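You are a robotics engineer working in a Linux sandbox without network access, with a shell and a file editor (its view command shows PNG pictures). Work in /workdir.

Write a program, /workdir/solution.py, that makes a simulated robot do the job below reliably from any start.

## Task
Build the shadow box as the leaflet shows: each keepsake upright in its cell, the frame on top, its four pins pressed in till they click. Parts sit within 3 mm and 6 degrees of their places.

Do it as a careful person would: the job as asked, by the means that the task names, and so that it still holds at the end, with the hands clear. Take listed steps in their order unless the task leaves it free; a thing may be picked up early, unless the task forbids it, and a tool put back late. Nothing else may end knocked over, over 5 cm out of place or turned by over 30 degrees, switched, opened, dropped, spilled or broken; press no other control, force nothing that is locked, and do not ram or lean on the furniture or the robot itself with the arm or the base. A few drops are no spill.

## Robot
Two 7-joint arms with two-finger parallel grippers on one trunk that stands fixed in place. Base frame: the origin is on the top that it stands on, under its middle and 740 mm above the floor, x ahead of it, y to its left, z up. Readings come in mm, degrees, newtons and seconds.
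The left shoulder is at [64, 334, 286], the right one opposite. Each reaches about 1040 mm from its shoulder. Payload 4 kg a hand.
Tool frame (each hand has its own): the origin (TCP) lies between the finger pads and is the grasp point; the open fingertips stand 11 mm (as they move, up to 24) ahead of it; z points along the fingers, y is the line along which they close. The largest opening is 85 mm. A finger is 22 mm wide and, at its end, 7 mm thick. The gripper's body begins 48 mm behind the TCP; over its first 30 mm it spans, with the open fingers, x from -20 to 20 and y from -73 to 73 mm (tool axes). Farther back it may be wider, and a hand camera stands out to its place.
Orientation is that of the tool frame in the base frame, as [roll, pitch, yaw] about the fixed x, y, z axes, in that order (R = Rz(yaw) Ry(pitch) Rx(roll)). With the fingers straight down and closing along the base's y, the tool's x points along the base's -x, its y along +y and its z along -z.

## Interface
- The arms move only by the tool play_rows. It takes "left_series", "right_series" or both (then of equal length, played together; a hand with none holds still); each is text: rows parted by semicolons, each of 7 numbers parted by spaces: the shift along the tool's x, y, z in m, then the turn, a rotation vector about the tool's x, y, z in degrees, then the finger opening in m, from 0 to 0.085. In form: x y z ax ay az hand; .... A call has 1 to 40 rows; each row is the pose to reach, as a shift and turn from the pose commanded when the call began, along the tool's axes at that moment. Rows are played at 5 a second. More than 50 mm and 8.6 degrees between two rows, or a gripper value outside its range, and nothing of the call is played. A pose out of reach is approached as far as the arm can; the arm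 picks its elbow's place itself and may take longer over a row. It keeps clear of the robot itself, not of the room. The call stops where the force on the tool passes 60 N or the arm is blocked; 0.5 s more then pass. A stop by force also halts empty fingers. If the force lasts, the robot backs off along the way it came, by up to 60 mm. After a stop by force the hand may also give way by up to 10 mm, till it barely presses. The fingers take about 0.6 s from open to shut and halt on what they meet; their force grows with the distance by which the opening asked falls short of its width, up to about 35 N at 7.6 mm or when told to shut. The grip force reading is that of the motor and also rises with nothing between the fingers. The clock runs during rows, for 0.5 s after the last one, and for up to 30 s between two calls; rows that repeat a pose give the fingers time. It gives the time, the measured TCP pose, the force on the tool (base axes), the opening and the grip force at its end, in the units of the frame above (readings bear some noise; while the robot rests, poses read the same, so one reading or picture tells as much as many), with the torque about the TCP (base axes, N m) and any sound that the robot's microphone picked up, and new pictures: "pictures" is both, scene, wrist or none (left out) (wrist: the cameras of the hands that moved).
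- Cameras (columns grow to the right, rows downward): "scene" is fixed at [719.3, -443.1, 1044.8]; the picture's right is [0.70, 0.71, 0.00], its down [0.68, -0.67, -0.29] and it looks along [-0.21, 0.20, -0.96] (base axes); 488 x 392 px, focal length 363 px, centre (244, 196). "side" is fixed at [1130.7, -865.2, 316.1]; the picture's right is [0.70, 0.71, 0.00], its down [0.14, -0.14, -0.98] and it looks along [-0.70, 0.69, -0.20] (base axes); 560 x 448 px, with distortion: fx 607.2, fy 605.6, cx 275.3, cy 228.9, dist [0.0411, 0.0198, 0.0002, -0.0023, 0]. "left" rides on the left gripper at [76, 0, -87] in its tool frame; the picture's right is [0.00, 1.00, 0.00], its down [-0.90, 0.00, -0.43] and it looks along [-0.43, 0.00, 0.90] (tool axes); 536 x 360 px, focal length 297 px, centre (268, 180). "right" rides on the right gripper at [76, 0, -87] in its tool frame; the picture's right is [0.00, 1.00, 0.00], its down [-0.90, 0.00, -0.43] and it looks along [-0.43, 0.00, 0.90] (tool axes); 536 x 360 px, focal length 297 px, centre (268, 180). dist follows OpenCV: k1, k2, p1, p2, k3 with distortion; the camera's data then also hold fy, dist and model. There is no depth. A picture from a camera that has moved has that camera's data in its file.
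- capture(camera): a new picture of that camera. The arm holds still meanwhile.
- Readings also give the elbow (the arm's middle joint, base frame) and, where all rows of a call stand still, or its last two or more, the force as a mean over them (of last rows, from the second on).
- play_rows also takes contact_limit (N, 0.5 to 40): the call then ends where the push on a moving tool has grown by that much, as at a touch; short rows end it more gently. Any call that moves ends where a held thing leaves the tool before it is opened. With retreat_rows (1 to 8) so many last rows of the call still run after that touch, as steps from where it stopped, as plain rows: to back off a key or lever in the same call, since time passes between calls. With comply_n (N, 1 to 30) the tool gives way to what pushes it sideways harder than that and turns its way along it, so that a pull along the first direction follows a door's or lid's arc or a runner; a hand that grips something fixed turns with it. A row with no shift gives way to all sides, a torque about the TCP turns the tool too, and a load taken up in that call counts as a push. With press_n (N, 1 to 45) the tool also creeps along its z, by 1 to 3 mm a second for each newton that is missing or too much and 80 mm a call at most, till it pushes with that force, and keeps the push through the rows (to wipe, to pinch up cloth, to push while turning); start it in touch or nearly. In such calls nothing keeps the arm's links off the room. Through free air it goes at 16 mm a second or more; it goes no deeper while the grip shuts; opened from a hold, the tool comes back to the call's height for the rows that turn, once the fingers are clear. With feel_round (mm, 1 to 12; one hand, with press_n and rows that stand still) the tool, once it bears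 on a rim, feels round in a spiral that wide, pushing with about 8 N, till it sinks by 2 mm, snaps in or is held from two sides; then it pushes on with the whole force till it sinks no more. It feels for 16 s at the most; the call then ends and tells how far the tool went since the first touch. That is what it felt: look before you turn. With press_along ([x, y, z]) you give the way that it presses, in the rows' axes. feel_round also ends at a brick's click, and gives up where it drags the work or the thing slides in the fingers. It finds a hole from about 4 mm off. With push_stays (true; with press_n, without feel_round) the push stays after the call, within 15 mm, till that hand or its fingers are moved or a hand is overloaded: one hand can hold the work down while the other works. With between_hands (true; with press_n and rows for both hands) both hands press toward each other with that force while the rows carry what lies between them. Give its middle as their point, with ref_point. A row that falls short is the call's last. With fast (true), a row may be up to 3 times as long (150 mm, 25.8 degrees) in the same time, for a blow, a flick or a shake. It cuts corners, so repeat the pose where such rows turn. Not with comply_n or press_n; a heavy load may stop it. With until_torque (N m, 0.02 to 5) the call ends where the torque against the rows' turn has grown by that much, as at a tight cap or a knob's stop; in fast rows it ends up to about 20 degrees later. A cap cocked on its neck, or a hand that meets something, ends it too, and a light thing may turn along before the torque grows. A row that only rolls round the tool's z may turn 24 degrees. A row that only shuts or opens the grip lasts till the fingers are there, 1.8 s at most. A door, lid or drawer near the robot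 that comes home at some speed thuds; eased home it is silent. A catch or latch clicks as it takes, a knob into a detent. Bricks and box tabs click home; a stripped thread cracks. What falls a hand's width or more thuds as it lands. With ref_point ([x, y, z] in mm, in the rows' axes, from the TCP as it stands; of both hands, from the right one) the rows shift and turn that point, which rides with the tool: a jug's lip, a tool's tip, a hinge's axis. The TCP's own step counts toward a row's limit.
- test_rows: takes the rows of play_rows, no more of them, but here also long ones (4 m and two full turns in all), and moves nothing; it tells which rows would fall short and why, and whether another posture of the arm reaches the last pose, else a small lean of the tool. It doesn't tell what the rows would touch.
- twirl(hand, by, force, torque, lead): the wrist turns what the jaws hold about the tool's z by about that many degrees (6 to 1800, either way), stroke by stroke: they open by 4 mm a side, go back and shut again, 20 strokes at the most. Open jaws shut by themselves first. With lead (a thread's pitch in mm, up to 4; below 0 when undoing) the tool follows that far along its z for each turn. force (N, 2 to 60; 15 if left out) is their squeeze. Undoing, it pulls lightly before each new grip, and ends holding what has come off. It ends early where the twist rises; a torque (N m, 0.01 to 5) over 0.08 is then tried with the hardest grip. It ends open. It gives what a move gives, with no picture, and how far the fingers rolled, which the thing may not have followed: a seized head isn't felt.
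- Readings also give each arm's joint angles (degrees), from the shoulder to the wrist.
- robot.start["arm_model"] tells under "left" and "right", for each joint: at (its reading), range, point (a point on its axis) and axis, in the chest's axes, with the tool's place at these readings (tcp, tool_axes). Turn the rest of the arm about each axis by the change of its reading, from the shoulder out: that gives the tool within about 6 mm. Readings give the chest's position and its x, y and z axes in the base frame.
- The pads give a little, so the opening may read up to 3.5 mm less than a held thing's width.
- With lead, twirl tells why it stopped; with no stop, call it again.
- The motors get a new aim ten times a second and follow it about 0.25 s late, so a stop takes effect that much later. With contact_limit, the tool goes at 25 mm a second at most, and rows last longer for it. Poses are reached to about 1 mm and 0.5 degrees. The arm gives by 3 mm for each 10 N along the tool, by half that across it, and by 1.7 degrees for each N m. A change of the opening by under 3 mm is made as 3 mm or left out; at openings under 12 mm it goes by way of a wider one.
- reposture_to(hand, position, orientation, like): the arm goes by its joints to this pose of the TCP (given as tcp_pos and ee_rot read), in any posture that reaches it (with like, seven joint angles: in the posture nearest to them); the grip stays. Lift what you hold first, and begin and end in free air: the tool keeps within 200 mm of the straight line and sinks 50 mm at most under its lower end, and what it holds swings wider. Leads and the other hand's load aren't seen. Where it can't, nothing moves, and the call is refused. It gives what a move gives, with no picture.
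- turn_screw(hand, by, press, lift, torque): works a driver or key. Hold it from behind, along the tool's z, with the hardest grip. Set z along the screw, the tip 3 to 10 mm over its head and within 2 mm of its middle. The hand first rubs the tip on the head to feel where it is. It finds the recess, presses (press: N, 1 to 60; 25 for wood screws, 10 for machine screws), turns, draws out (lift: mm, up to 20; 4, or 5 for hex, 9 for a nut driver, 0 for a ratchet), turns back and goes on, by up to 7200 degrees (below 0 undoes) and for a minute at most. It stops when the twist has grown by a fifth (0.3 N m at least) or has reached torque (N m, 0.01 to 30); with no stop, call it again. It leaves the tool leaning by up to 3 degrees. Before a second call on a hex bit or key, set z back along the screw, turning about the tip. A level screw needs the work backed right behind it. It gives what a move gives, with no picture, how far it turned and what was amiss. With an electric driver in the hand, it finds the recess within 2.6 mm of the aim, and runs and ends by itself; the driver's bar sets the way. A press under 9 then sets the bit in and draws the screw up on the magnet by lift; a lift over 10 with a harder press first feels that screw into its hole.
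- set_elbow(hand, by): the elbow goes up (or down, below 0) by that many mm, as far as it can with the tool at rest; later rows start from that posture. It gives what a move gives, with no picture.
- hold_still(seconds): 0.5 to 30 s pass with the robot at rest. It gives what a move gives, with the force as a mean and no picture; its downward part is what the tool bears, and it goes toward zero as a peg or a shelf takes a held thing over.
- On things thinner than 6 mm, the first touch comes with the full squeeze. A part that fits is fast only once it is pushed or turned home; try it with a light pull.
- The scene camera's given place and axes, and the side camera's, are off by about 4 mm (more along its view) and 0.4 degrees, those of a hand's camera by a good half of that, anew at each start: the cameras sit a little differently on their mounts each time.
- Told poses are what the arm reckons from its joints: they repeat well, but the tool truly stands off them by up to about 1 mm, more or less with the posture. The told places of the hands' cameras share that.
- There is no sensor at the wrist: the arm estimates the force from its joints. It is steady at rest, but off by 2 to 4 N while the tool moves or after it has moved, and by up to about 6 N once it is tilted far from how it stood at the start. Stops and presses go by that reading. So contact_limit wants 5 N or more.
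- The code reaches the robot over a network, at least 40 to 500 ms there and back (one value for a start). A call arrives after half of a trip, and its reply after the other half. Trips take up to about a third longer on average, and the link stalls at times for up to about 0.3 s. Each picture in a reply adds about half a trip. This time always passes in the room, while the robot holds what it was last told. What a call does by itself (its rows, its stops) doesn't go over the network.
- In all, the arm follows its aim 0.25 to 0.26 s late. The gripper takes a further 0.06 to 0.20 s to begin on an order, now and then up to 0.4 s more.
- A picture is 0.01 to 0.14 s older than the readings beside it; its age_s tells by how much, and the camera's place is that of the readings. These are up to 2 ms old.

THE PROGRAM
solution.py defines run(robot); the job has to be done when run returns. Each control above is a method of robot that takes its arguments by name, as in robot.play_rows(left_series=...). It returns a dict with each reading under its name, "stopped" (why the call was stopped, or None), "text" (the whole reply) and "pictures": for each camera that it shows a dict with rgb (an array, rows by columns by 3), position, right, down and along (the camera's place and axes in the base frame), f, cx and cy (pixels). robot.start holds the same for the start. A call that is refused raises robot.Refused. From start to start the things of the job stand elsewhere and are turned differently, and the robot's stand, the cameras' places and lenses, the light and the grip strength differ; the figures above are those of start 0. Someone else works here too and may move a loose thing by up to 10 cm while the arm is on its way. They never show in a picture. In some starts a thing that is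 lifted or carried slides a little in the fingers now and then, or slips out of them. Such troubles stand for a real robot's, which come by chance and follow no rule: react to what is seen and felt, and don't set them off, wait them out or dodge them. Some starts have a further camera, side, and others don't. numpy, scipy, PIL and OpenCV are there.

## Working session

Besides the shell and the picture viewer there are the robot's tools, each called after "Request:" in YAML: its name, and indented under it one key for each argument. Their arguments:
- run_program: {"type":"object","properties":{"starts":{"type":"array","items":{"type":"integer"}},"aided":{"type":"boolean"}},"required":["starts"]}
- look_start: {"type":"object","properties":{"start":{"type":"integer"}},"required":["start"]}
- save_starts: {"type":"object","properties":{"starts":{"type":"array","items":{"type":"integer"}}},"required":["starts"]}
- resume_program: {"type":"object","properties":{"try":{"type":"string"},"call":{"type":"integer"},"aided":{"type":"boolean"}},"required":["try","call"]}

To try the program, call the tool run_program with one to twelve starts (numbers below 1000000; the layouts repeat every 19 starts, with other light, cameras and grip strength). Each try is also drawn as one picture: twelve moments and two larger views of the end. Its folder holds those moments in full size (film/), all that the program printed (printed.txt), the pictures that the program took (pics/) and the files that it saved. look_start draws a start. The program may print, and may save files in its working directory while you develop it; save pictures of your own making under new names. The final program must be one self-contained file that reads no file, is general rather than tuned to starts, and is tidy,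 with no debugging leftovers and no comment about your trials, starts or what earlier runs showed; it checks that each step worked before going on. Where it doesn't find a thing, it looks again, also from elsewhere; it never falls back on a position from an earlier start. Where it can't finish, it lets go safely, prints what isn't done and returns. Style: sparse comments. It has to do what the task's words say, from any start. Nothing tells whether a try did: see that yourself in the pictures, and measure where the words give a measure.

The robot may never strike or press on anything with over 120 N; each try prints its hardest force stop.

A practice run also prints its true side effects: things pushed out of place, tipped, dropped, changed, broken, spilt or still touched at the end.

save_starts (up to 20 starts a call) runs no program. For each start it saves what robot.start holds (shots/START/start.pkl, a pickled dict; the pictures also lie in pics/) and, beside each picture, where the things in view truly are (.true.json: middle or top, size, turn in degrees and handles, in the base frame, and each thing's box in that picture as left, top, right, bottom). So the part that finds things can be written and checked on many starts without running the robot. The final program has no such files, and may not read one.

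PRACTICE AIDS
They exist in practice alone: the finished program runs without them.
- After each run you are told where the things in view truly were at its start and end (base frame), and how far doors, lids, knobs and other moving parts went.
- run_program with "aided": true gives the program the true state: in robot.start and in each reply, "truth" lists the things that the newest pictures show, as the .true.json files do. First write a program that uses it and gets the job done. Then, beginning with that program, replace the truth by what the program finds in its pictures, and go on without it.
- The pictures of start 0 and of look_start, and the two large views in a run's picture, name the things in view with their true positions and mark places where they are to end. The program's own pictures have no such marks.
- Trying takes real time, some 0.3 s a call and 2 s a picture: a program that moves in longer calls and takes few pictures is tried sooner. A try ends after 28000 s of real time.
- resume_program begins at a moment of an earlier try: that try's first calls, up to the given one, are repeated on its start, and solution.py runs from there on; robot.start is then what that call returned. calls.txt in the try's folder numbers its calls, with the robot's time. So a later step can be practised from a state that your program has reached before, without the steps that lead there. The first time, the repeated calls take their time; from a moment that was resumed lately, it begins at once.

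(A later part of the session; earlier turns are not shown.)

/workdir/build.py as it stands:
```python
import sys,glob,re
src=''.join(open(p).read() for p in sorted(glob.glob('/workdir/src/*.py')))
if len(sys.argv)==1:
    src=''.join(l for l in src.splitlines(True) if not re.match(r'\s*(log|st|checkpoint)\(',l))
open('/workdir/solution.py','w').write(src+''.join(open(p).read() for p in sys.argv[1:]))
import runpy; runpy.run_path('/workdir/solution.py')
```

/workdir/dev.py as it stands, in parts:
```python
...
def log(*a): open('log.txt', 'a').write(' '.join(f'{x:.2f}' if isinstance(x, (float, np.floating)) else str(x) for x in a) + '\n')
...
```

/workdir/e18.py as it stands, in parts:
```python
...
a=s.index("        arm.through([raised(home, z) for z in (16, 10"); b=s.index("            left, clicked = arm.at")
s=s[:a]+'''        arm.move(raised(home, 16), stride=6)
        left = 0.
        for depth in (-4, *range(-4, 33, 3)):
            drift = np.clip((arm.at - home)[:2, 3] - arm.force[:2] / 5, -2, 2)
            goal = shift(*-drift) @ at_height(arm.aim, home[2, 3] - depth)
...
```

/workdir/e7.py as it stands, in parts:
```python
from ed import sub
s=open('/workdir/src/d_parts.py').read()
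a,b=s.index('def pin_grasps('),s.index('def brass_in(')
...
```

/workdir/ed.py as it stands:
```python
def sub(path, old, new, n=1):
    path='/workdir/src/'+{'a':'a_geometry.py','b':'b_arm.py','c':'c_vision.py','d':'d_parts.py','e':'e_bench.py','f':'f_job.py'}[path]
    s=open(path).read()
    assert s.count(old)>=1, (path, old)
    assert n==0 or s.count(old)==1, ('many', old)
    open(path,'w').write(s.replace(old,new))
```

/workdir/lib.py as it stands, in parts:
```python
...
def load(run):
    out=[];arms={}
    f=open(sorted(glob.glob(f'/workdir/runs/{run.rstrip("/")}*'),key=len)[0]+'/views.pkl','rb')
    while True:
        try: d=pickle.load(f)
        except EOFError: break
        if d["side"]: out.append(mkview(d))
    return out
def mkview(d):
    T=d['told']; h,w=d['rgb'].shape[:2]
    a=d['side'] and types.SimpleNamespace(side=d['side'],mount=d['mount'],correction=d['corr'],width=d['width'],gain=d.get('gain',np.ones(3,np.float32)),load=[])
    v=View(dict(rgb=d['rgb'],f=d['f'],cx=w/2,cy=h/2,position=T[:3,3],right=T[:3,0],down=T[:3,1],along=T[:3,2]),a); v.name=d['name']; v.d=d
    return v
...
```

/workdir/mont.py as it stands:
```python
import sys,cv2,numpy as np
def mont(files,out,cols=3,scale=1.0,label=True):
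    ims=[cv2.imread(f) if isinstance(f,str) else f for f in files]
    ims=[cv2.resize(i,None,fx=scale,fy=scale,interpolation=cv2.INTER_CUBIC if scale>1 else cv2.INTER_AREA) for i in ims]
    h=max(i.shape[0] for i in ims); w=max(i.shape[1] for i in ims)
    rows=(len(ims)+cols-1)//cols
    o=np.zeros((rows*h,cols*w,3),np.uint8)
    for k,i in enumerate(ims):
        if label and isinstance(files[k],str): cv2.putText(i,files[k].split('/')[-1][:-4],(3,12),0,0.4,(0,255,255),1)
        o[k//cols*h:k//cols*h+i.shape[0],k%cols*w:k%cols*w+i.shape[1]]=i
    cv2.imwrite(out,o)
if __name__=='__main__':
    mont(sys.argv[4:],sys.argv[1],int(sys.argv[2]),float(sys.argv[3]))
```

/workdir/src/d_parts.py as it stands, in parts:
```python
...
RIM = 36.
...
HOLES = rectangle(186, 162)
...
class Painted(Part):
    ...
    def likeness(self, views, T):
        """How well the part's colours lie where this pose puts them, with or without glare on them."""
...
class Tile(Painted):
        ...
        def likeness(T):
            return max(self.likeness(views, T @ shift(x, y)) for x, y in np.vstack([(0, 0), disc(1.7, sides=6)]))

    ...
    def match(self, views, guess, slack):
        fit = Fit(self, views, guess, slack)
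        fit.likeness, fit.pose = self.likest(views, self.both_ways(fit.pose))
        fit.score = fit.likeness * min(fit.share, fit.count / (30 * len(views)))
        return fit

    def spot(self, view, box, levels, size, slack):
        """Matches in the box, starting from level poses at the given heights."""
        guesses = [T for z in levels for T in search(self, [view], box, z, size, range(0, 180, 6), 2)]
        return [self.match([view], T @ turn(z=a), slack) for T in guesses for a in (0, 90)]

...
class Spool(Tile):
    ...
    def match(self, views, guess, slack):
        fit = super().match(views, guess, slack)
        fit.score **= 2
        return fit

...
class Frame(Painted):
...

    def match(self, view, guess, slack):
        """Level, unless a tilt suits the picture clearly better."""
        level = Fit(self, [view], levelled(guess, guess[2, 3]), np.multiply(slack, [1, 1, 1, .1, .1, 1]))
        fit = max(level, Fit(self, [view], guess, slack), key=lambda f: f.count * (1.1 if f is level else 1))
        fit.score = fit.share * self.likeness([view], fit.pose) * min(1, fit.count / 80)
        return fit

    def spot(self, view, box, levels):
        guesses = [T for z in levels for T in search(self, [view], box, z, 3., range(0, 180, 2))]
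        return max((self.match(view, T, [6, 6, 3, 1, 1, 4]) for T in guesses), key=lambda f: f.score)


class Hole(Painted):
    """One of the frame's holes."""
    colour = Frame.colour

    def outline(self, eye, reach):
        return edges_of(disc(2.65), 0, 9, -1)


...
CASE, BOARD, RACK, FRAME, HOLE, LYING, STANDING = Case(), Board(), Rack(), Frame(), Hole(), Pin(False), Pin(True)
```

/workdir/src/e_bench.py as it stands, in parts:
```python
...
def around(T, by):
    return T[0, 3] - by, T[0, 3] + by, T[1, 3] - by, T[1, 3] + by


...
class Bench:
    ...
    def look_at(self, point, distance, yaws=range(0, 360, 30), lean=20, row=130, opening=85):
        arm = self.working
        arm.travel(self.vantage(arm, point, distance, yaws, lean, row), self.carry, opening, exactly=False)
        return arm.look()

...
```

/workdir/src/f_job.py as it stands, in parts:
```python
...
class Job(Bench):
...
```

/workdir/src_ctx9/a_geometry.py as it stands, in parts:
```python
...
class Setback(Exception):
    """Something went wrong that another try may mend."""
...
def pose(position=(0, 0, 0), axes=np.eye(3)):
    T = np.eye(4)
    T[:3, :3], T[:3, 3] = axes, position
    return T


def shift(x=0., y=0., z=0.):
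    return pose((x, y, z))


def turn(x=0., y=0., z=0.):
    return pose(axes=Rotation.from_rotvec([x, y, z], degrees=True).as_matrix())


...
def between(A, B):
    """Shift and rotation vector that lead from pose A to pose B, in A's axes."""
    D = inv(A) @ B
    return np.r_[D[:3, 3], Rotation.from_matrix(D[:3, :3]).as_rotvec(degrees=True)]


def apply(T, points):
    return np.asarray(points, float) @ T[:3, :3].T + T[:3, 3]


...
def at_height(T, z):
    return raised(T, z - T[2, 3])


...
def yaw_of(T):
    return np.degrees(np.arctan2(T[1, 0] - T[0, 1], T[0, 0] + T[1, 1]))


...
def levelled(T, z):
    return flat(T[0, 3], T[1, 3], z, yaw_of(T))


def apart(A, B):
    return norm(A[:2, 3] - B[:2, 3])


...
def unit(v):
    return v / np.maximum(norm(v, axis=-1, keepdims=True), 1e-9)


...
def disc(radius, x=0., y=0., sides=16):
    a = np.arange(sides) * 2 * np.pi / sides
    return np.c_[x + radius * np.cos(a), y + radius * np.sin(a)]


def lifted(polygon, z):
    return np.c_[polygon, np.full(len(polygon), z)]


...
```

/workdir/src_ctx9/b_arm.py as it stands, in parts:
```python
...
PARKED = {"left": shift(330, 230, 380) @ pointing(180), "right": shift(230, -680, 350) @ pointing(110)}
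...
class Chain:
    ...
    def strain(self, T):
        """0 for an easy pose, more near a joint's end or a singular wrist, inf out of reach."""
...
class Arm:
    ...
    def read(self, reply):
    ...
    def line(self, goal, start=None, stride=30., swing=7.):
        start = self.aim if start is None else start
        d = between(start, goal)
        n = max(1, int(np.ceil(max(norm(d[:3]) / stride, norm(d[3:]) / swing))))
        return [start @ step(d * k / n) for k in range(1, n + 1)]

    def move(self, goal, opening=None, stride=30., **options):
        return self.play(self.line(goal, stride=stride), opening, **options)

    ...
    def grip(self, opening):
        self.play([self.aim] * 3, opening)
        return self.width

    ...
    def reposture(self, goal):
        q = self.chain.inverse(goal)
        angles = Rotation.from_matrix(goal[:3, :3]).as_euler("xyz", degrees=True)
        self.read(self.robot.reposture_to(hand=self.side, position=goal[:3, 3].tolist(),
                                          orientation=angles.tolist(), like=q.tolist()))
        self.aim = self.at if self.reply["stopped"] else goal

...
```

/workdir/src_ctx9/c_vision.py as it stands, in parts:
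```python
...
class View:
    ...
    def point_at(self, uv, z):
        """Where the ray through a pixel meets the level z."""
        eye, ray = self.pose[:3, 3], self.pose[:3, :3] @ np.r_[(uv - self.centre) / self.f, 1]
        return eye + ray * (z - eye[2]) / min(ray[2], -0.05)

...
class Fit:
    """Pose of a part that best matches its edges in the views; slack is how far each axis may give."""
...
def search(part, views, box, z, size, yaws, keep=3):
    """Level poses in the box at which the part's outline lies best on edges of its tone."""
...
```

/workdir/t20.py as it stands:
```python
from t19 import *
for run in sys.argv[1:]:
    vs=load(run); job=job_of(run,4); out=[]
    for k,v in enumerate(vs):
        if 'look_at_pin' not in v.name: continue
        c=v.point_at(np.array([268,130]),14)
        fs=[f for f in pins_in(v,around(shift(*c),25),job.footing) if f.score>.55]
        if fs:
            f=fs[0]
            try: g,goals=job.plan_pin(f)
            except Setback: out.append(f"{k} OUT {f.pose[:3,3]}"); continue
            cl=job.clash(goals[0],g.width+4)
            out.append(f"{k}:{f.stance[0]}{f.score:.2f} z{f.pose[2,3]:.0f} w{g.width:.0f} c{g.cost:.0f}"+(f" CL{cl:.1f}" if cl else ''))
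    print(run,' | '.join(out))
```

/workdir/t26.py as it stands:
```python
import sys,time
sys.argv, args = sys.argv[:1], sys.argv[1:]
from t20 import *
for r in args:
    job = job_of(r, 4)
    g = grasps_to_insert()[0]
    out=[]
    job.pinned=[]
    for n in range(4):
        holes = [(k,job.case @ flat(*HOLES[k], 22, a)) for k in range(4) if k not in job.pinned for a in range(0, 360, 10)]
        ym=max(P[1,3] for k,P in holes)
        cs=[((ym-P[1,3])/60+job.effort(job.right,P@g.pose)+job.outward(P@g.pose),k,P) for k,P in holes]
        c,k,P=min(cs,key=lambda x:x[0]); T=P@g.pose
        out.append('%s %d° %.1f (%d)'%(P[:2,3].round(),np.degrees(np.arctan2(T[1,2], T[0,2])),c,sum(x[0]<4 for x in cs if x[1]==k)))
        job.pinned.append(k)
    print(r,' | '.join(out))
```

Request:
run_program:
  starts: [70]

```text
start 70: the program ran to its end; ended at 44 s after 8 calls; force stops 0; side effects: none; picture: runs/062_start70/film.png
truly, at the start (base frame, mm): keepsake case middle [497.0, -186.0, 18.0], turned -4.0 degrees; lighthouse tile middle [248.0, -205.0, 19.0], turned -3.0 degrees; star tile middle [333.0, -128.0, 17.0], turned 0.0 degrees; boat tile middle [155.0, -295.0, 18.0], turned 30.0 degrees; compass tile middle [105.0, -78.0, 14.0], turned 24.0 degrees; heart tile middle [333.0, -282.0, 18.0], turned 2.0 degrees; bottle tile middle [209.0, 47.0, 10.0], turned -91.0 degrees; house tile middle [248.0, -282.0, 18.0], turned 1.0 degrees; photo tile middle [333.0, -205.0, 17.0], turned -3.0 degrees; spool tile middle [163.0, -205.0, 20.0], turned 0.0 degrees; long divider middle [752.0, -331.0, 17.0], turned 3.0 degrees; short divider middle [749.0, -265.0, 17.0], turned 3.0 degrees; long divider middle [750.0, -298.0, 17.0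], turned 3.0 degrees; short divider middle [747.0, -232.0, 17.0], turned 3.0 degrees; glazed frame middle [741.0, -121.0, 20.0], turned 3.0 degrees; corner pin middle [168.0, -84.0, 15.0], turned -102.0 degrees
truly, at the end (base frame, mm): keepsake case middle [497.0, -186.0, 18.0], turned -4.0 degrees; lighthouse tile middle [248.0, -205.0, 19.0], turned -3.0 degrees; star tile middle [333.0, -128.0, 17.0], turned 0.0 degrees; boat tile middle [155.0, -295.0, 18.0], turned 30.0 degrees; compass tile middle [105.0, -78.0, 14.0], turned 24.0 degrees; heart tile middle [333.0, -282.0, 18.0], turned 2.0 degrees; bottle tile middle [209.0, 47.0, 10.0], turned -91.0 degrees; house tile middle [248.0, -282.0, 18.0], turned 1.0 degrees; photo tile middle [333.0, -205.0, 17.0], turned -3.0 degrees; spool tile middle [163.0, -205.0, 20.0], turned 0.0 degrees; long divider middle [752.0, -331.0, 17.0], turned 3.0 degrees; short divider middle [749.0, -265.0, 17.0], turned 3.0 degrees; long divider middle [750.0, -298.0, 17.0], turned 3.0 degrees; short divider middle [747.0, -232.0, 17.0], turned 3.0 degrees; glazed frame middle [741.0, -121.0, 20.0], turned 3.0 degrees; corner pin middle [168.0, -84.0, 15.0], turned -102.0 degrees
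[-30.07  66.59   0.    52.61 -97.18  77.36 119.99]
[ -30.07   66.67    0.     52.4   -97.17   77.33 -150.14]
```

```bash
cd /workdir && cat > t27.py <<'EOF'
from lib import *
ims=[]
for (T,p),ax in zip(pickle.load(open('runs/062_start70/hand.pkl','rb')),(0,1)):
    zs,xs=np.meshgrid(np.arange(-260,40,.25),np.arange(120,-100,-.25))
    P=np.zeros(zs.shape+(3,)); P[...,2]=zs; P[...,ax]=xs
    W=apply(T,P.reshape(-1,3))-np.array(p['position'])
    c=W@np.array([p['right'],p['down'],p['along']]).T
    uv=cv2.projectPoints(c,np.zeros(3),np.zeros(3),np.array([[p['f'],0,p['cx']],[0,p.get('fy',p['f']),p['cy']],[0,0,1.]]),np.array(p.get('dist',np.zeros(5)),float))[0].reshape(zs.shape+(2,)).astype(np.float32)
    im=cv2.remap(np.array(p['rgb'])[...,::-1].copy(),uv[...,0],uv[...,1],cv2.INTER_CUBIC)
    im=(255*(im/255.)**.6).astype(np.uint8)
    for z in range(-260,40,20):
        cv2.line(im,((z+260)*4,0),((z+260)*4,880),(0,255,255),1); cv2.putText(im,str(z),((z+260)*4+2,12),0,.4,(0,0,255))
    for x in range(-100,120,20):
        cv2.line(im,(0,(120-x)*4),(1200,(120-x)*4),(0,255,255),1); cv2.putText(im,str(x),(2,(120-x)*4-2),0,.4,(0,0,255))
    ims.append(im)
cv2.imwrite('v/a.png',cv2.resize(np.hstack(ims),None,fx=.8,fy=.8,interpolation=cv2.INTER_AREA))
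EOF
rm -f v/a.png; python3 t27.py
```

```text
(no output)
```

View /workdir/v/a.png

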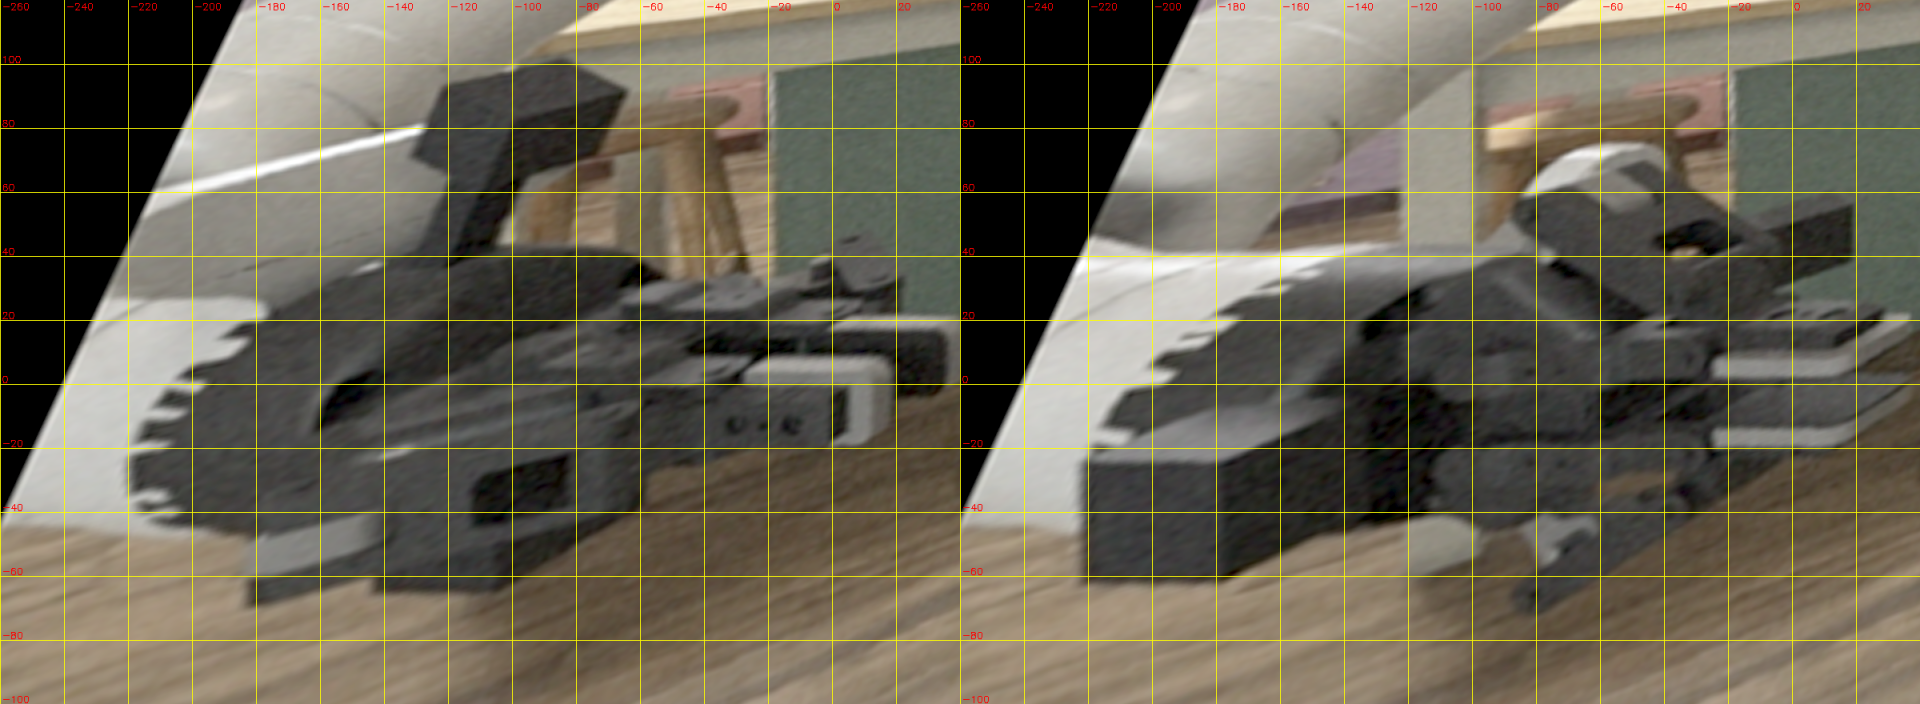

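```bash
cd /workdir && cat > exp.py <<'EOF'
def run(robot):
    job = Job(robot)
    arm = job.right
    job.left.move(at_height(job.left.aim, 380)); job.left.reposture(PARKED["left"])
    out = []
    cam = robot.start['pictures']['side']
    eye, along = np.array(cam['position']), np.array(cam['along'])
    print(eye, along)
    for roll in (0, 90):
        best = None
        for d in (500, 600, 700, 800):
            for s in (1, -1):
                c = eye + d * unit(along + (0, 0, .12)); v = unit(c - eye)
                z = s * unit(np.cross(v, (0, 0, 1))); x = np.cross(z, v); x = x * np.sign(x[2])
                T = pose(c, np.c_[x, np.cross(z, x), z]) @ turn(z=roll) @ shift(z=125)
                if best is None and T[2, 3] > 170 and arm.chain.strain(T) < np.inf: best = T
        print(best)
        if best is None: continue
        arm.reposture(best)
        arm.grip(13)
        p = robot.capture(camera='side')['pictures']['side']
        out.append((arm.at, p))
    pickle.dump(out, open('hand.pkl', 'wb'))
EOF
python3 build.py dev.py exp.py; sed -i 's/062_start70/063_start70/' t27.py
```

```text
(no output)
```

Request:
run_program:
  starts: [70]

```text
start 70: the program ran to its end; ended at 36 s after 8 calls; force stops 0; side effects: none; picture: runs/063_start70/film.png
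truly, at the start (base frame, mm): keepsake case middle [497.0, -186.0, 18.0], turned -4.0 degrees; lighthouse tile middle [248.0, -205.0, 19.0], turned -3.0 degrees; star tile middle [333.0, -128.0, 17.0], turned 0.0 degrees; boat tile middle [155.0, -295.0, 18.0], turned 30.0 degrees; compass tile middle [105.0, -78.0, 14.0], turned 24.0 degrees; heart tile middle [333.0, -282.0, 18.0], turned 2.0 degrees; bottle tile middle [209.0, 47.0, 10.0], turned -91.0 degrees; house tile middle [248.0, -282.0, 18.0], turned 1.0 degrees; photo tile middle [333.0, -205.0, 17.0], turned -3.0 degrees; spool tile middle [163.0, -205.0, 20.0], turned 0.0 degrees; long divider middle [752.0, -331.0, 17.0], turned 3.0 degrees; short divider middle [749.0, -265.0, 17.0], turned 3.0 degrees; long divider middle [750.0, -298.0, 17.0], turned 3.0 degrees; short divider middle [747.0, -232.0, 17.0], turned 3.0 degrees; glazed frame middle [741.0, -121.0, 20.0], turned 3.0 degrees; corner pin middle [168.0, -84.0, 15.0], turned -102.0 degrees
truly, at the end (base frame, mm): keepsake case middle [497.0, -186.0, 18.0], turned -4.0 degrees; lighthouse tile middle [248.0, -205.0, 19.0], turned -3.0 degrees; star tile middle [333.0, -128.0, 17.0], turned 0.0 degrees; boat tile middle [155.0, -295.0, 18.0], turned 30.0 degrees; compass tile middle [105.0, -78.0, 14.0], turned 24.0 degrees; heart tile middle [333.0, -282.0, 18.0], turned 2.0 degrees; bottle tile middle [209.0, 47.0, 10.0], turned -91.0 degrees; house tile middle [248.0, -282.0, 18.0], turned 1.0 degrees; photo tile middle [333.0, -205.0, 17.0], turned -3.0 degrees; spool tile middle [163.0, -205.0, 20.0], turned 0.0 degrees; long divider middle [752.0, -331.0, 17.0], turned 3.0 degrees; short divider middle [749.0, -265.0, 17.0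], turned 3.0 degrees; long divider middle [750.0, -298.0, 17.0], turned 3.0 degrees; short divider middle [747.0, -232.0, 17.0], turned 3.0 degrees; glazed frame middle [741.0, -121.0, 20.0], turned 3.0 degrees; frame board middle [744.0, -189.0, 6.0], turned 3.0 degrees
[1295.7 -391.   498.5] [-0.88  0.14 -0.46]
[[  -0.35    0.92    0.16  763.62]
 [   0.06   -0.15    0.99 -176.59]
 [   0.93    0.36    0.    282.76]
 [   0.      0.      0.      1.  ]]
[[   0.92    0.35    0.16  763.62]
 [  -0.15   -0.06    0.99 -176.59]
 [   0.36   -0.93    0.    282.76]
 [   0.      0.      0.      1.  ]]
```

```bash
cd /workdir && rm -f v/a.png; python3 t27.py
```

```text
(no output)
```

View /workdir/v/a.png

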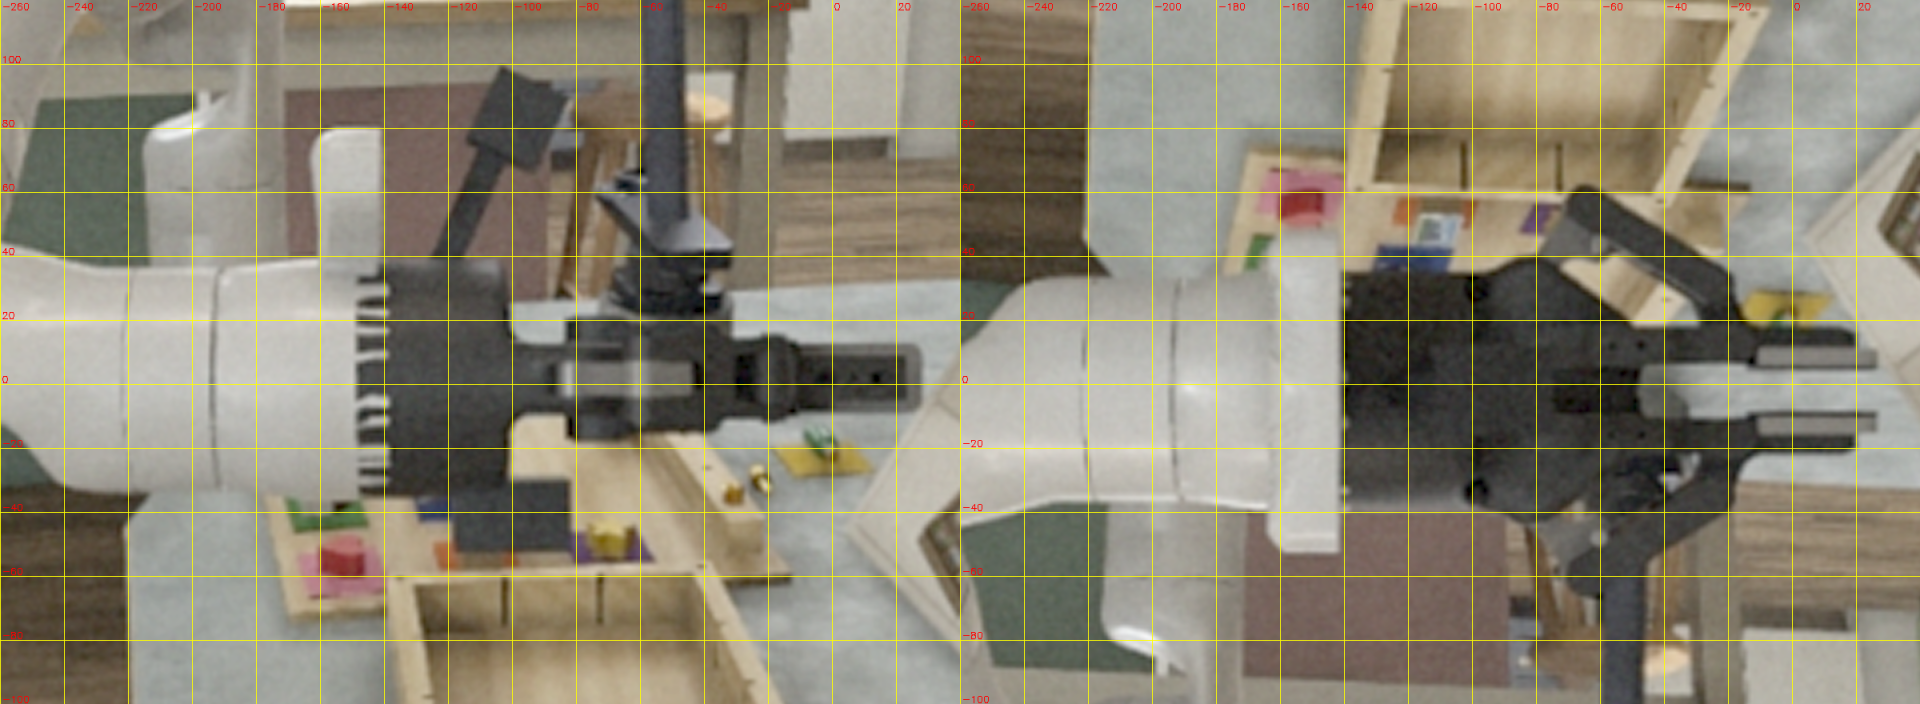

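```bash
cd /workdir
cat > t28.py <<'EOF'
from lib import *
import re,sys
for d in sorted(glob.glob('runs/0[3-6]*/log.txt')):
    L=open(d).read().split('\n'); run=d.split('/')[1]
    ks=[(int(L[i-1].split()[0][1:]),l) for i,l in enumerate(L) if l.startswith('  frame on') and '#' in L[i-1]]
    if not ks: continue
    vs=load(run)
    for k,l in ks:
        v=[v for v in vs if v.name.startswith(f'{k} ')][0]
        c=v.point_at(np.array([268,140]),RIM)
        f=FRAME.spot(v,around(shift(*c),40),[RIM+12])
        print(run,k,l.split(']')[1][:6],l.split('[')[-1],'| new %.2f'%f.score,apply(f.pose,lifted(HOLES,0))[:,2].round(1),(f.pose[:2,3]-c[:2]).round(1),round(yaw_of(f.pose)),flush=True)
EOF
python3 t28.py
```

```text
033_start17 5  0.90  47.1  47.59 48.06 47.58] | new 0.01 [50.4 49.5 51.4 52.4] [42.3 38.6] 155
034_start14 70  0.91  47.97 48.   48.04 48.01] | new 0.02 [49.7 48.2 51.3 52.8] [-37.6 -28.3] 146
034_start5 74  0.90  47.74 47.53 47.29 47.5 ] | new 0.01 [52.5 53.  48.8 48.3] [37.8 39.7] 140
034_start6 71  0.89  47.32 50.61 50.79 47.5 ] | new 0.01 [45.5 46.  44.5 44. ] [33.6 40.1] 159
034_start6 76  0.91  47.54 47.77 47.73 47.49] | new 0.01 [46.6 46.6 46.6 46.6] [-36.9  18.3] 64
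043_start12 87  0.88  47.64 47.75 47.8  47.69] | new 0.01 [48.5 49.2 50.7 50. ] [-37.5  23.6] 64
043_start15 66  0.83  47.35 47.19 47.41 47.57] | new 0.01 [46. 46. 46. 46.] [39.5 37.4] 159
043_start18 64  0.86  47.21 47.18 47.27 47.3 ] | new 0.01 [49.5 49.6 49.6 49.6] [ 39.3 -36. ] 69
043_start19 63  0.86  47.84 47.78 47.75 47.81] | new 0.01 [50.5 51.7 49.4 48.1] [-38.9 -40.5] 154
043_start3 73  0.84  47.5  47.71 47.47 47.26] | new 0.01 [46.7 46.7 46.7 46.7] [-41.   37.1] 26
043_start4 96  0.90  47.53 47.46 47.71 47.78] | new 0.01 [45.3 44.2 44.8 45.9] [-35.  -35.4] 146
043_start6 71  0.90  48.61 48.7  48.36 48.28] | new 0.01 [49.5 49.5 49.5 49.5] [-41.5  35.9] 22
043_start9 78  0.89  48.05 48.26 47.91 47.7 ] | new 0.01 [47.1 47.1 47.2 47.2] [-42.6  37.4] 30
046_start32 75  0.84  47.38 47.4  47.35 47.33] | new 0.01 [42.  42.9 46.5 45.5] [-42.2  39.2] 24
047_start57 76  0.89  47.27 47.41 47.45 47.31] | new 0.01 [46. 46. 46. 46.] [-38.9  37.8] 25
048_start4 70  0.91  47.81 47.69 47.79 47.91] | new 0.02 [49.2 52.3 49.8 46.7] [-40.3 -34.5] 149
048_start58 150  0.87  47.34 47.55 47.59 47.38] | new 0.01 [44.1 43.8 45.4 45.7] [-24.2 -38.1] 154
048_start59 81  0.88  47.32 47.08 47.3  47.54] | new 0.01 [48.8 48.8 48.8 48.7] [-39.8 -26.4] 125
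048_start62 69  0.56  47.13 47.03 47.71 47.81] | new 0.01 [49.7 49.9 53.1 52.9] [-28.6 -39.2] 142
048_start63 70  0.90  47.93 47.83 47.79 47.89] | new 0.01 [45.6 45.7 45.6 45.6] [-42.9  38.1] 25
048_start64 66  0.87  47.71 48.01 48.11 47.82] | new 0.01 [45.3 46.1 44.6 43.8] [-39.8  37. ] 65
048_start65 67  0.90  47.79 48.   47.97 47.76] | new 0.01 [44.1 44.1 44.1 44.1] [-42.4  36.5] 27
048_start66 64  0.89  47.11 47.08 47.29 47.32] | new 0.01 [47.9 47.9 47.9 47.9] [39.2 40.1] 156
048_start67 71  0.89  47.08 47.42 47.56 47.22] | new 0.01 [46.5 46.5 46.5 46.5] [-41.8  36.9] 27
048_start68 97  0.89  47.73 47.79 47.71 47.65] | new 0.02 [51.8 51.8 51.8 51.8] [ 38.  -36.2] 69
048_start69 68  0.86  47.7  47.61 47.61 47.69] | new 0.01 [52.9 51.2 50.4 52.1] [40.1 39.6] 152
060_start70 75  0.59  42.73 43.14 53.46 53.05] | new 0.02 [46.8 46.9 46.8 46.8] [-39.   36.7] 29
060_start70 80  0.58  43.64 43.97 52.07 51.74] | new 0.01 [48.9 49.2 46.1 45.8] [-39.9  38.4] 30
060_start70 85  0.87  47.91 48.08 48.03 47.86] | new 0.03 [39.9 39.4 46.8 47.3] [-39.4  35.7] 66
060_start71 82  0.88  47.88 47.84 47.85 47.9 ] | new 0.01 [48.8 41.5 42.  49.3] [-40.5 -35.7] 112
060_start71 89  0.89  48.3  47.96 48.01 48.35] | new 0.01 [42.3 42.3 42.2 42.3] [-38.2  29.4] 71
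```

```bash
cd /workdir && grep -n "^def search" -A42 src/c_vision.py
```

```text
235:def search(part, views, box, z, size, yaws, keep=3):
236-    """Level poses in the box at which the part's outline lies best on edges of its tone."""
237-    grid = area_grid(box, size)
238-    edges = part.outline(np.array([0, 0, 1e4]), 8)
239-    total, known = np.zeros(grid.shape, np.float32), np.zeros(grid.shape[:2], np.float32)
240-    for view in views:
241-        tone, seen = view.overhead(part.tone(view.rgb * view.gain), grid, z)
242-        tone = cv2.GaussianBlur(tone, (0, 0), 0.8)
243-        slope = np.dstack([cv2.Sobel(tone, cv2.CV_32F, *d, scale=0.25) for d in ((1, 0), (0, 1))])
244-        seen = cv2.erode(seen.astype(np.uint8), np.ones((3, 3)))
245-        total += slope / (norm(slope, axis=2, keepdims=True) + part.contrast) * seen[..., None]
246-        known += seen
247-    total /= np.maximum(known, 1)[..., None]
248-    half = int(norm(edges[:, :2], axis=1).max() / size) + 2
249-    best, best_yaw = np.full(known.shape, -1.), np.zeros(known.shape)
250-    for yaw in yaws:
251-        R = turn(z=yaw)
252-        column, row = (np.round(apply(R, edges[:, :3])[:, :2] / size).astype(int) + half).T
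253-        kernel = np.zeros((2 * half + 1, 2 * half + 1, 2), np.float32)
254-        np.add.at(kernel, (row, column), -apply(R, edges[:, 6:])[:, :2] / len(edges))
255-        score = sum(cv2.filter2D(total[..., k], -1, kernel[..., k], borderType=cv2.BORDER_CONSTANT) for k in (0, 1))
256-        best_yaw[score > best] = yaw
257-        best = np.maximum(best, score)
258-    found = []
259-    for _ in range(keep):
260-        row, column = np.unravel_index(best.argmax(), best.shape)
261-        found.append(flat(*grid[row, column], z, best_yaw[row, column]))
262-        cv2.circle(best, (int(column), int(row)), int(12 / size), -1, -1)
263-    return found
```

```bash
cd /workdir && sed -i 's/shift(\*c),40)/shift(*c),170)/' t28.py && python3 t28.py | cut -c1-120
```

```text
033_start17 5  0.90  47.1  47.59 48.06 47.58] | new 0.90 [47.5 47.7 47.7 47.6] [-2.1  1.9] 3
034_start14 70  0.91  47.97 48.   48.04 48.01] | new 0.91 [48. 48. 48. 48.] [0.2 4. ] 89
034_start5 74  0.90  47.74 47.53 47.29 47.5 ] | new 0.90 [47.6 47.5 47.5 47.5] [ 0.5 -0.6] 6
034_start6 71  0.89  47.32 50.61 50.79 47.5 ] | new 0.89 [49.1 49.7 49.6 49. ] [ 5.5 -1. ] 0
034_start6 76  0.91  47.54 47.77 47.73 47.49] | new 0.91 [47.6 47.7 47.7 47.6] [ 3.7 -1.3] 0
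043_start12 87  0.88  47.64 47.75 47.8  47.69] | new 0.88 [47.7 47.7 47.8 47.7] [2.6 3. ] 2
043_start15 66  0.83  47.35 47.19 47.41 47.57] | new 0.82 [47.3 47.2 47.4 47.5] [ 1.7 -1.1] 1
043_start18 64  0.86  47.21 47.18 47.27 47.3 ] | new 0.86 [47.2 47.2 47.3 47.3] [ 0.1 -0.6] 103
043_start19 63  0.86  47.84 47.78 47.75 47.81] | new 0.86 [47.8 47.8 47.8 47.8] [-0.2  1.3] 2
043_start3 73  0.84  47.5  47.71 47.47 47.26] | new 0.84 [47.5 47.4 47.5 47.6] [ 3.6 -0.1] 176
043_start4 96  0.90  47.53 47.46 47.71 47.78] | new 0.89 [47.6 47.5 47.7 47.7] [2.2 0.9] 0
043_start6 71  0.90  48.61 48.7  48.36 48.28] | new 0.90 [48.5 48.6 48.4 48.3] [ 2.4 -1.4] 1
043_start9 78  0.89  48.05 48.26 47.91 47.7 ] | new 0.89 [48.  48.1 47.9 47.8] [0.9 2.8] 1
046_start32 75  0.84  47.38 47.4  47.35 47.33] | new 0.84 [47.3 47.3 47.4 47.3] [0.5 0.3] 177
047_start57 76  0.89  47.27 47.41 47.45 47.31] | new 0.89 [47.3 47.4 47.4 47.3] [1.2 0.8] 2
048_start4 70  0.91  47.81 47.69 47.79 47.91] | new 0.91 [47.8 47.7 47.8 47.9] [2.6 0.4] 3
048_start58 150  0.87  47.34 47.55 47.59 47.38] | new 0.87 [47.4 47.5 47.6 47.4] [-2.2  1.9] 91
048_start59 81  0.88  47.32 47.08 47.3  47.54] | new 0.89 [47.3 47.2 47.3 47.4] [2.7 0.6] 99
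048_start62 69  0.56  47.13 47.03 47.71 47.81] | new 0.57 [47.4 47.5 47.2 47.2] [-3.1  0.7] 180
048_start63 70  0.90  47.93 47.83 47.79 47.89] | new 0.90 [47.8 47.9 47.9 47.8] [1.9 0.4] 179
048_start64 66  0.87  47.71 48.01 48.11 47.82] | new 0.87 [47.8 48.  48.1 47.8] [1.2 4.9] 1
048_start65 67  0.90  47.79 48.   47.97 47.76] | new 0.89 [47.8 48.  47.9 47.8] [ 2.8 -2.2] 1
048_start66 64  0.89  47.11 47.08 47.29 47.32] | new 0.89 [47.1 47.1 47.3 47.3] [1.9 0.4] 2
048_start67 71  0.89  47.08 47.42 47.56 47.22] | new 0.89 [47.2 47.4 47.5 47.3] [0.9 0.2] 3
048_start68 97  0.89  47.73 47.79 47.71 47.65] | new 0.90 [47.7 47.8 47.7 47.7] [1.2 0.4] 100
048_start69 68  0.86  47.7  47.61 47.61 47.69] | new 0.86 [47.7 47.6 47.6 47.7] [-0.1  2.7] 1
060_start70 75  0.59  42.73 43.14 53.46 53.05] | new 0.88 [47.8 47.7 47.7 47.8] [4.2 2. ] 178
060_start70 80  0.58  43.64 43.97 52.07 51.74] | new 0.52 [47.8 47.8 47.6 47.6] [-1.2  2.2] 179
060_start70 85  0.87  47.91 48.08 48.03 47.86] | new 0.86 [48.  47.9 48.  48.1] [-0.4  4. ] 178
060_start71 82  0.88  47.88 47.84 47.85 47.9 ] | new 0.88 [47.9 47.9 47.9 47.9] [-2.7 11. ] 89
060_start71 89  0.89  48.3  47.96 48.01 48.35] | new 0.89 [48.3 48.  48.1 48.3] [ 3.5 -1.9] 89
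```

```bash
cd /workdir && cat > e19.py <<'EOF'
from ed import sub
s=open('src/d_parts.py').read()
a=s.index('    def match(self, view, guess, slack):\n        """Level, unless'); b=s.index('class Hole(')
s=s[:a]+'''    def match(self, view, guess, slack):
        """Level, unless a tilt suits the picture clearly better."""
        level = Fit(self, [view], levelled(guess, guess[2, 3]), np.multiply(slack, [1, 1, 1, .1, .1, 1]))
        fit = max(level, Fit(self, [view], guess, slack), key=lambda f: f.count * (1.1 if f is level else 1))
        fit.score = fit.share * self.likeness([view], fit.pose) * min(1, fit.count / 80)
        return fit

    def near(self, view, guess):
        """The best match round a guess; the case's edges lie close beside the frame's."""
        fits = [self.match(view, guess @ shift(x, y), [3, 3, 2, 1.5, 1.5, 2]) for x, y in [(0, 0), *disc(5, sides=8)]]
        return max(fits, key=lambda f: f.score)

    def spot(self, view, box, levels):
        guesses = [T for z in levels for T in search(self, [view], box, z, 3., range(0, 180, 2))]
        return max((self.match(view, T, [6, 6, 3, 1, 1, 4]) for T in guesses), key=lambda f: f.score)


'''+s[b:]
open('src/d_parts.py','w').write(s)
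EOF
python3 e19.py; python3 - <<'EOF'
s=open('/workdir/t28.py').read()
s=s.replace("        print(run,k","        f=FRAME.near(v,f.pose); g=Fit(FRAME,[v],f.pose,[2,2,2,1.5,1.5,1])\n        print(apply(g.pose,lifted(HOLES,0))[:,2].round(1),run,k").replace("l.split('[')[-1],","")
open('/workdir/t28.py','w').write(s)
EOF
python3 t28.py | cut -c1-120
```

```text
[47.1 47.6 48.  47.5] 033_start17 5  0.90  | new 0.90 [47.4 47.6 47.8 47.6] [-2.2  1.9] 3
[48.  48.  48.  48.1] 034_start14 70  0.91  | new 0.91 [48.  48.  47.9 48. ] [0.2 4. ] 89
[47.8 47.7 47.3 47.5] 034_start5 74  0.90  | new 0.90 [47.6 47.6 47.4 47.5] [ 0.6 -0.6] 6
[47.4 50.6 50.8 47.6] 034_start6 71  0.89  | new 0.89 [48.7 49.8 49.8 48.7] [ 5.3 -1. ] 0
[47.5 47.8 47.7 47.5] 034_start6 76  0.91  | new 0.91 [47.6 47.7 47.7 47.6] [ 3.6 -1.3] 0
[47.6 47.7 47.9 47.7] 043_start12 87  0.88  | new 0.88 [47.6 47.7 47.8 47.7] [2.6 3. ] 2
[47.3 47.  47.5 47.9] 043_start15 66  0.83  | new 0.83 [47.4 47.1 47.4 47.6] [ 1.8 -1.1] 1
[47.2 47.1 47.3 47.4] 043_start18 64  0.86  | new 0.86 [47.2 47.2 47.3 47.3] [ 0.1 -0.6] 103
[47.9 47.8 47.7 47.9] 043_start19 63  0.86  | new 0.86 [47.8 47.8 47.8 47.8] [-0.2  1.3] 2
[47.4 47.  47.5 47.9] 043_start3 73  0.84  | new 0.85 [47.4 47.3 47.5 47.7] [ 3.6 -0. ] 176
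[47.5 47.3 47.8 47.9] 043_start4 96  0.90  | new 0.90 [47.5 47.5 47.7 47.8] [2.2 0.9] 0
[48.8 48.9 48.2 48.1] 043_start6 71  0.90  | new 0.90 [48.6 48.7 48.4 48.3] [ 2.4 -1.4] 1
[48.2 48.5 47.8 47.5] 043_start9 78  0.89  | new 0.89 [48.1 48.2 47.9 47.7] [0.9 2.8] 1
[47.3 47.3 47.4 47.4] 046_start32 75  0.84  | new 0.84 [47.3 47.4 47.4 47.4] [0.5 0.4] 177
[47.2 47.5 47.5 47.2] 047_start57 76  0.89  | new 0.89 [47.3 47.4 47.5 47.3] [1.2 0.8] 2
[43.7 44.1 52.  51.5] 048_start4 70  0.91  | new 0.91 [47.8 47.7 47.8 47.9] [2.6 0.4] 3
[47.1 47.6 47.7 47.3] 048_start58 150  0.87  | new 0.87 [47.4 47.5 47.6 47.4] [-2.2  1.9] 91
[47.4 47.  47.2 47.6] 048_start59 81  0.88  | new 0.88 [47.3 47.1 47.3 47.5] [2.7 0.6] 99
[44.3 44.3 51.2 51.2] 048_start62 69  0.56  | new 0.87 [47.4 47.4 47.5 47.4] [1.2 0.7] 180
[47.7 47.9 48.  47.8] 048_start63 70  0.90  | new 0.90 [47.8 47.9 47.9 47.8] [1.9 0.4] 179
[47.6 48.1 48.3 47.7] 048_start64 66  0.87  | new 0.87 [47.7 48.  48.1 47.8] [1.2 4.8] 1
[47.8 48.  47.9 47.7] 048_start65 67  0.90  | new 0.90 [47.8 47.9 47.9 47.8] [ 2.8 -2.2] 1
[47.  46.9 47.4 47.4] 048_start66 64  0.89  | new 0.89 [47.1 47.1 47.3 47.3] [1.9 0.3] 2
[46.8 47.5 47.8 47.1] 048_start67 71  0.89  | new 0.89 [47.1 47.4 47.5 47.2] [0.9 0.2] 3
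[47.8 47.8 47.7 47.6] 048_start68 97  0.89  | new 0.90 [47.8 47.8 47.7 47.6] [1.1 0.4] 100
[47.7 47.6 47.6 47.7] 048_start69 68  0.86  | new 0.86 [47.7 47.6 47.6 47.7] [-0.1  2.7] 1
[53.4 53.2 42.9 43.1] 060_start70 75  0.59  | new 0.88 [47.8 47.7 47.7 47.8] [4.2 2. ] 178
[52.3 52.2 43.7 43.8] 060_start70 80  0.58  | new 0.58 [52.1 52.1 43.8 43.9] [-1.8  0.6] 179
[48.1 47.7 47.9 48.2] 060_start70 85  0.87  | new 0.87 [48.  47.9 47.9 48.1] [-0.4  4. ] 178
[47.8 47.8 48.  47.9] 060_start71 82  0.88  | new 0.88 [47.9 47.9 47.9 47.9] [-2.7 11. ] 89
[48.4 47.8 47.9 48.5] 060_start71 89  0.89  | new 0.89 [48.3 47.9 48.  48.4] [ 3.5 -1.8] 89
```

```bash
cd /workdir && cat > e20.py <<'EOF'
from ed import sub
sub('f', '''        view = self.look_at(self.case[:3, 3], 250, lean=15, row=140)
        fit = FRAME.match(view, self.case @ shift(z=12), [3, 3, 2, 1.5, 1.5, 2])
        heights = apply(fit.pose, lifted(HOLES, 0))[:, 2]
        log('  frame on', between(self.case, fit.pose), fit.score, heights)
        if fit.score < 0.4 or heights.max() > RIM + 13.5 or apart(fit.pose, self.case) > 8:
            raise Setback("it does not sit in the case")
''', '''        for distance, lean in ((250, 15), (290, 28), (270, 0)):
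            view = self.look_at(self.case[:3, 3], distance, lean=lean, row=140)
            fit = FRAME.near(view, FRAME.spot(view, around(self.case, 240), [RIM + 12]).pose)
            heights = apply(fit.pose, lifted(HOLES, 0))[:, 2]
            log('  frame on', between(self.case, fit.pose), fit.score, heights)
            if fit.score > 0.75:
                break
        if fit.score < 0.4 or heights.max() > RIM + 13.3 or heights.min() < RIM + 9:
            raise Setback("it does not sit in the case")
''')
sub('f', '''                fit = FRAME.match(view, fit.pose, [4, 4, 3, 2, 2, 3])
''', '''                fit = FRAME.near(view, FRAME.match(view, fit.pose, [4, 4, 3, 2, 2, 3]).pose)
''')
sub('b', '''HAND = np.array([[70, 0, -100, 34], [0, 0, -80, 40],''', '''HAND = np.array([[70, 0, -100, 34], [-30, 0, -100, 26], [0, 0, -80, 40],''')
sub('d', 'shift(along), -15, 13', 'shift(along), -22, 13')
sub('e', '''        options = []
        for cost, arm, grasp in sorted((take for take in takes if take[0] < np.inf), key=lambda take: take[0])[:8]:
''', '''        options, takes = [], sorted((take for take in takes if take[0] < np.inf), key=lambda take: take[0])
        for cost, arm, grasp in chain(*([take for take in takes if take[1] is arm][:8] for arm in (self.right, self.left))):
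''')
sub('e', '''if option[1] is arm][:8]:''', '''if option[1] is arm][:40]:''')
EOF
python3 e20.py && python3 t26.py 048_start4 048_start58 048_start59 048_start62 048_start66 048_start67 060_start70 060_start71 && python3 t20.py 048_start4 048_start58 048_start62 060_start70 060_start71 | cut -c1-400; git -C /workdir status >/dev/null 2>&1; sed -n 88,112p src/e_bench.py
```

```text
048_start4 [ 588. -187.] 112° 0.7 (7) | [ 402. -195.] 132° 1.5 (7) | [ 595. -348.] 102° 0.1 (12) | [ 410. -357.] 102° 0.8 (14)
048_start58 [494. -99.] 141° 1.1 (6) | [656. -95.] 101° 1.1 (8) | [ 498. -285.] 111° 0.4 (10) | [ 660. -281.] 81° 0.5 (11)
048_start59 [576. -75.] 118° 0.9 (7) | [ 416. -100.] 148° 1.2 (6) | [ 604. -259.] 108° 0.1 (11) | [ 444. -283.] 108° 0.6 (14)
048_start62 [ 584. -135.] 119° 0.7 (7) | [ 398. -134.] 149° 1.4 (9) | [ 583. -297.] 109° 0.1 (11) | [ 397. -296.] 109° 1.0 (14)
048_start66 [593. -84.] 122° 0.8 (7) | [408. -92.] 152° 1.2 (7) | [ 601. -246.] 112° 0.1 (11) | [ 415. -254.] 112° 0.9 (13)
048_start67 [666. -98.] 103° 1.0 (6) | [ 480. -109.] 133° 1.0 (6) | [ 675. -260.] 93° 0.4 (12) | [ 489. -271.] 113° 0.4 (10)
060_start70 [ 593. -119.] 108° 0.9 (6) | [ 407. -114.] 158° 1.3 (9) | [ 589. -281.] 108° 0.2 (12) | [ 403. -276.] 118° 1.0 (14)
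060_start71 [ 592. -120.] 109° 0.9 (6) | [ 430. -118.] 149° 1.1 (7) | [ 589. -306.] 109° 0.1 (12) | [ 427. -304.] 109° 0.8 (14)
048_start4 72:l0.90 z14 w13 c2 CL0.2 | 74:l0.91 z14 w13 c0 | 78:s0.94 z31 w13 c0 | 82:l0.88 z14 w30 c5 CL0.3 | 84:l0.90 z15 w13 c0 CL0.1 | 88:l0.82 z6 w31 c5 | 90:l0.87 z14 w13 c0
048_start58 152:l0.86 z14 w13 c0 | 154:l0.91 z14 w13 c0 CL0.1 | 158:l0.91 z15 w13 c0 | 162:l0.85 z6 w13 c2 | 166:l0.81 z14 w31 c6 | 168:l0.93 z15 w13 c0
048_start62 71:l0.90 z14 w29 c6 CL0.2 | 73:l0.89 z14 w13 c0 | 80:l0.90 z15 w13 c0 | 82:l0.90 z14 w13 c0 | 89:l0.87 z14 w31 c6 | 91:l0.89 z14 w13 c0 CL0.1 | 95:l0.86 z14 w31 c4 | 97:l0.87 z14 w13 c0 | 100:l0.93 z15 w13 c0 CL0.0 | 102:l0.88 z14 w13 c0
060_start70 87:s0.91 z31 w13 c0 | 91:l0.88 z14 w13 c2 CL0.1 | 93:l0.89 z15 w13 c0 | 99:l0.93 z14 w13 c0 | 103:l0.77 z6 w31 c3 | 105:l0.89 z14 w13 c0 | 112:l0.80 z6 w13 c0 | 115:l0.79 z6 w13 c0 | 118:l0.79 z6 w13 c0 | 120:l0.87 z14 w13 c0
060_start71 91:s0.92 z31 w13 c0 | 95:s0.94 z31 w13 c0 | 99:s0.94 z31 w13 c0 | 103:l0.86 z6 w13 c2 | 105:l0.89 z14 w13 c0
            options += [(costs[k], arm, grasp, [T @ grasp.pose, tools[k]]) for k in np.argsort(costs)[:4]]
        return options

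    def choose(self, options):
        """Of options (cost, arm, grasp, goals), the cheapest that the robot can reach; what has failed costs more."""
        def price(option):
            return option[0] + 3 * sum(norm(between(T, goal)) < 14 for T, goal in product(self.failed, option[3]))

        options = sorted((option for option in options if option[0] < np.inf), key=price)
        self.planned = options[0][3][:1] if options else []
        for arm in dict.fromkeys(option[1] for option in options):
            self.use(arm)
            best, least = None, np.inf
            for option in [option for option in options if option[1] is arm][:40]:
                grasp, goals = option[2:]
                cost = price(option) + (arm.detour(goals, self.carry, grasp.width + 8) if price(option) < least else 0)
                if cost < least:
                    best, least = (grasp, goals), cost
            if best:
                log('  plan', arm.side, least, best[0].cost, best[0].width)
                self.planned = best[1][:2]
                return best
        raise Setback("it is out of reach")

    # ---- looking
```

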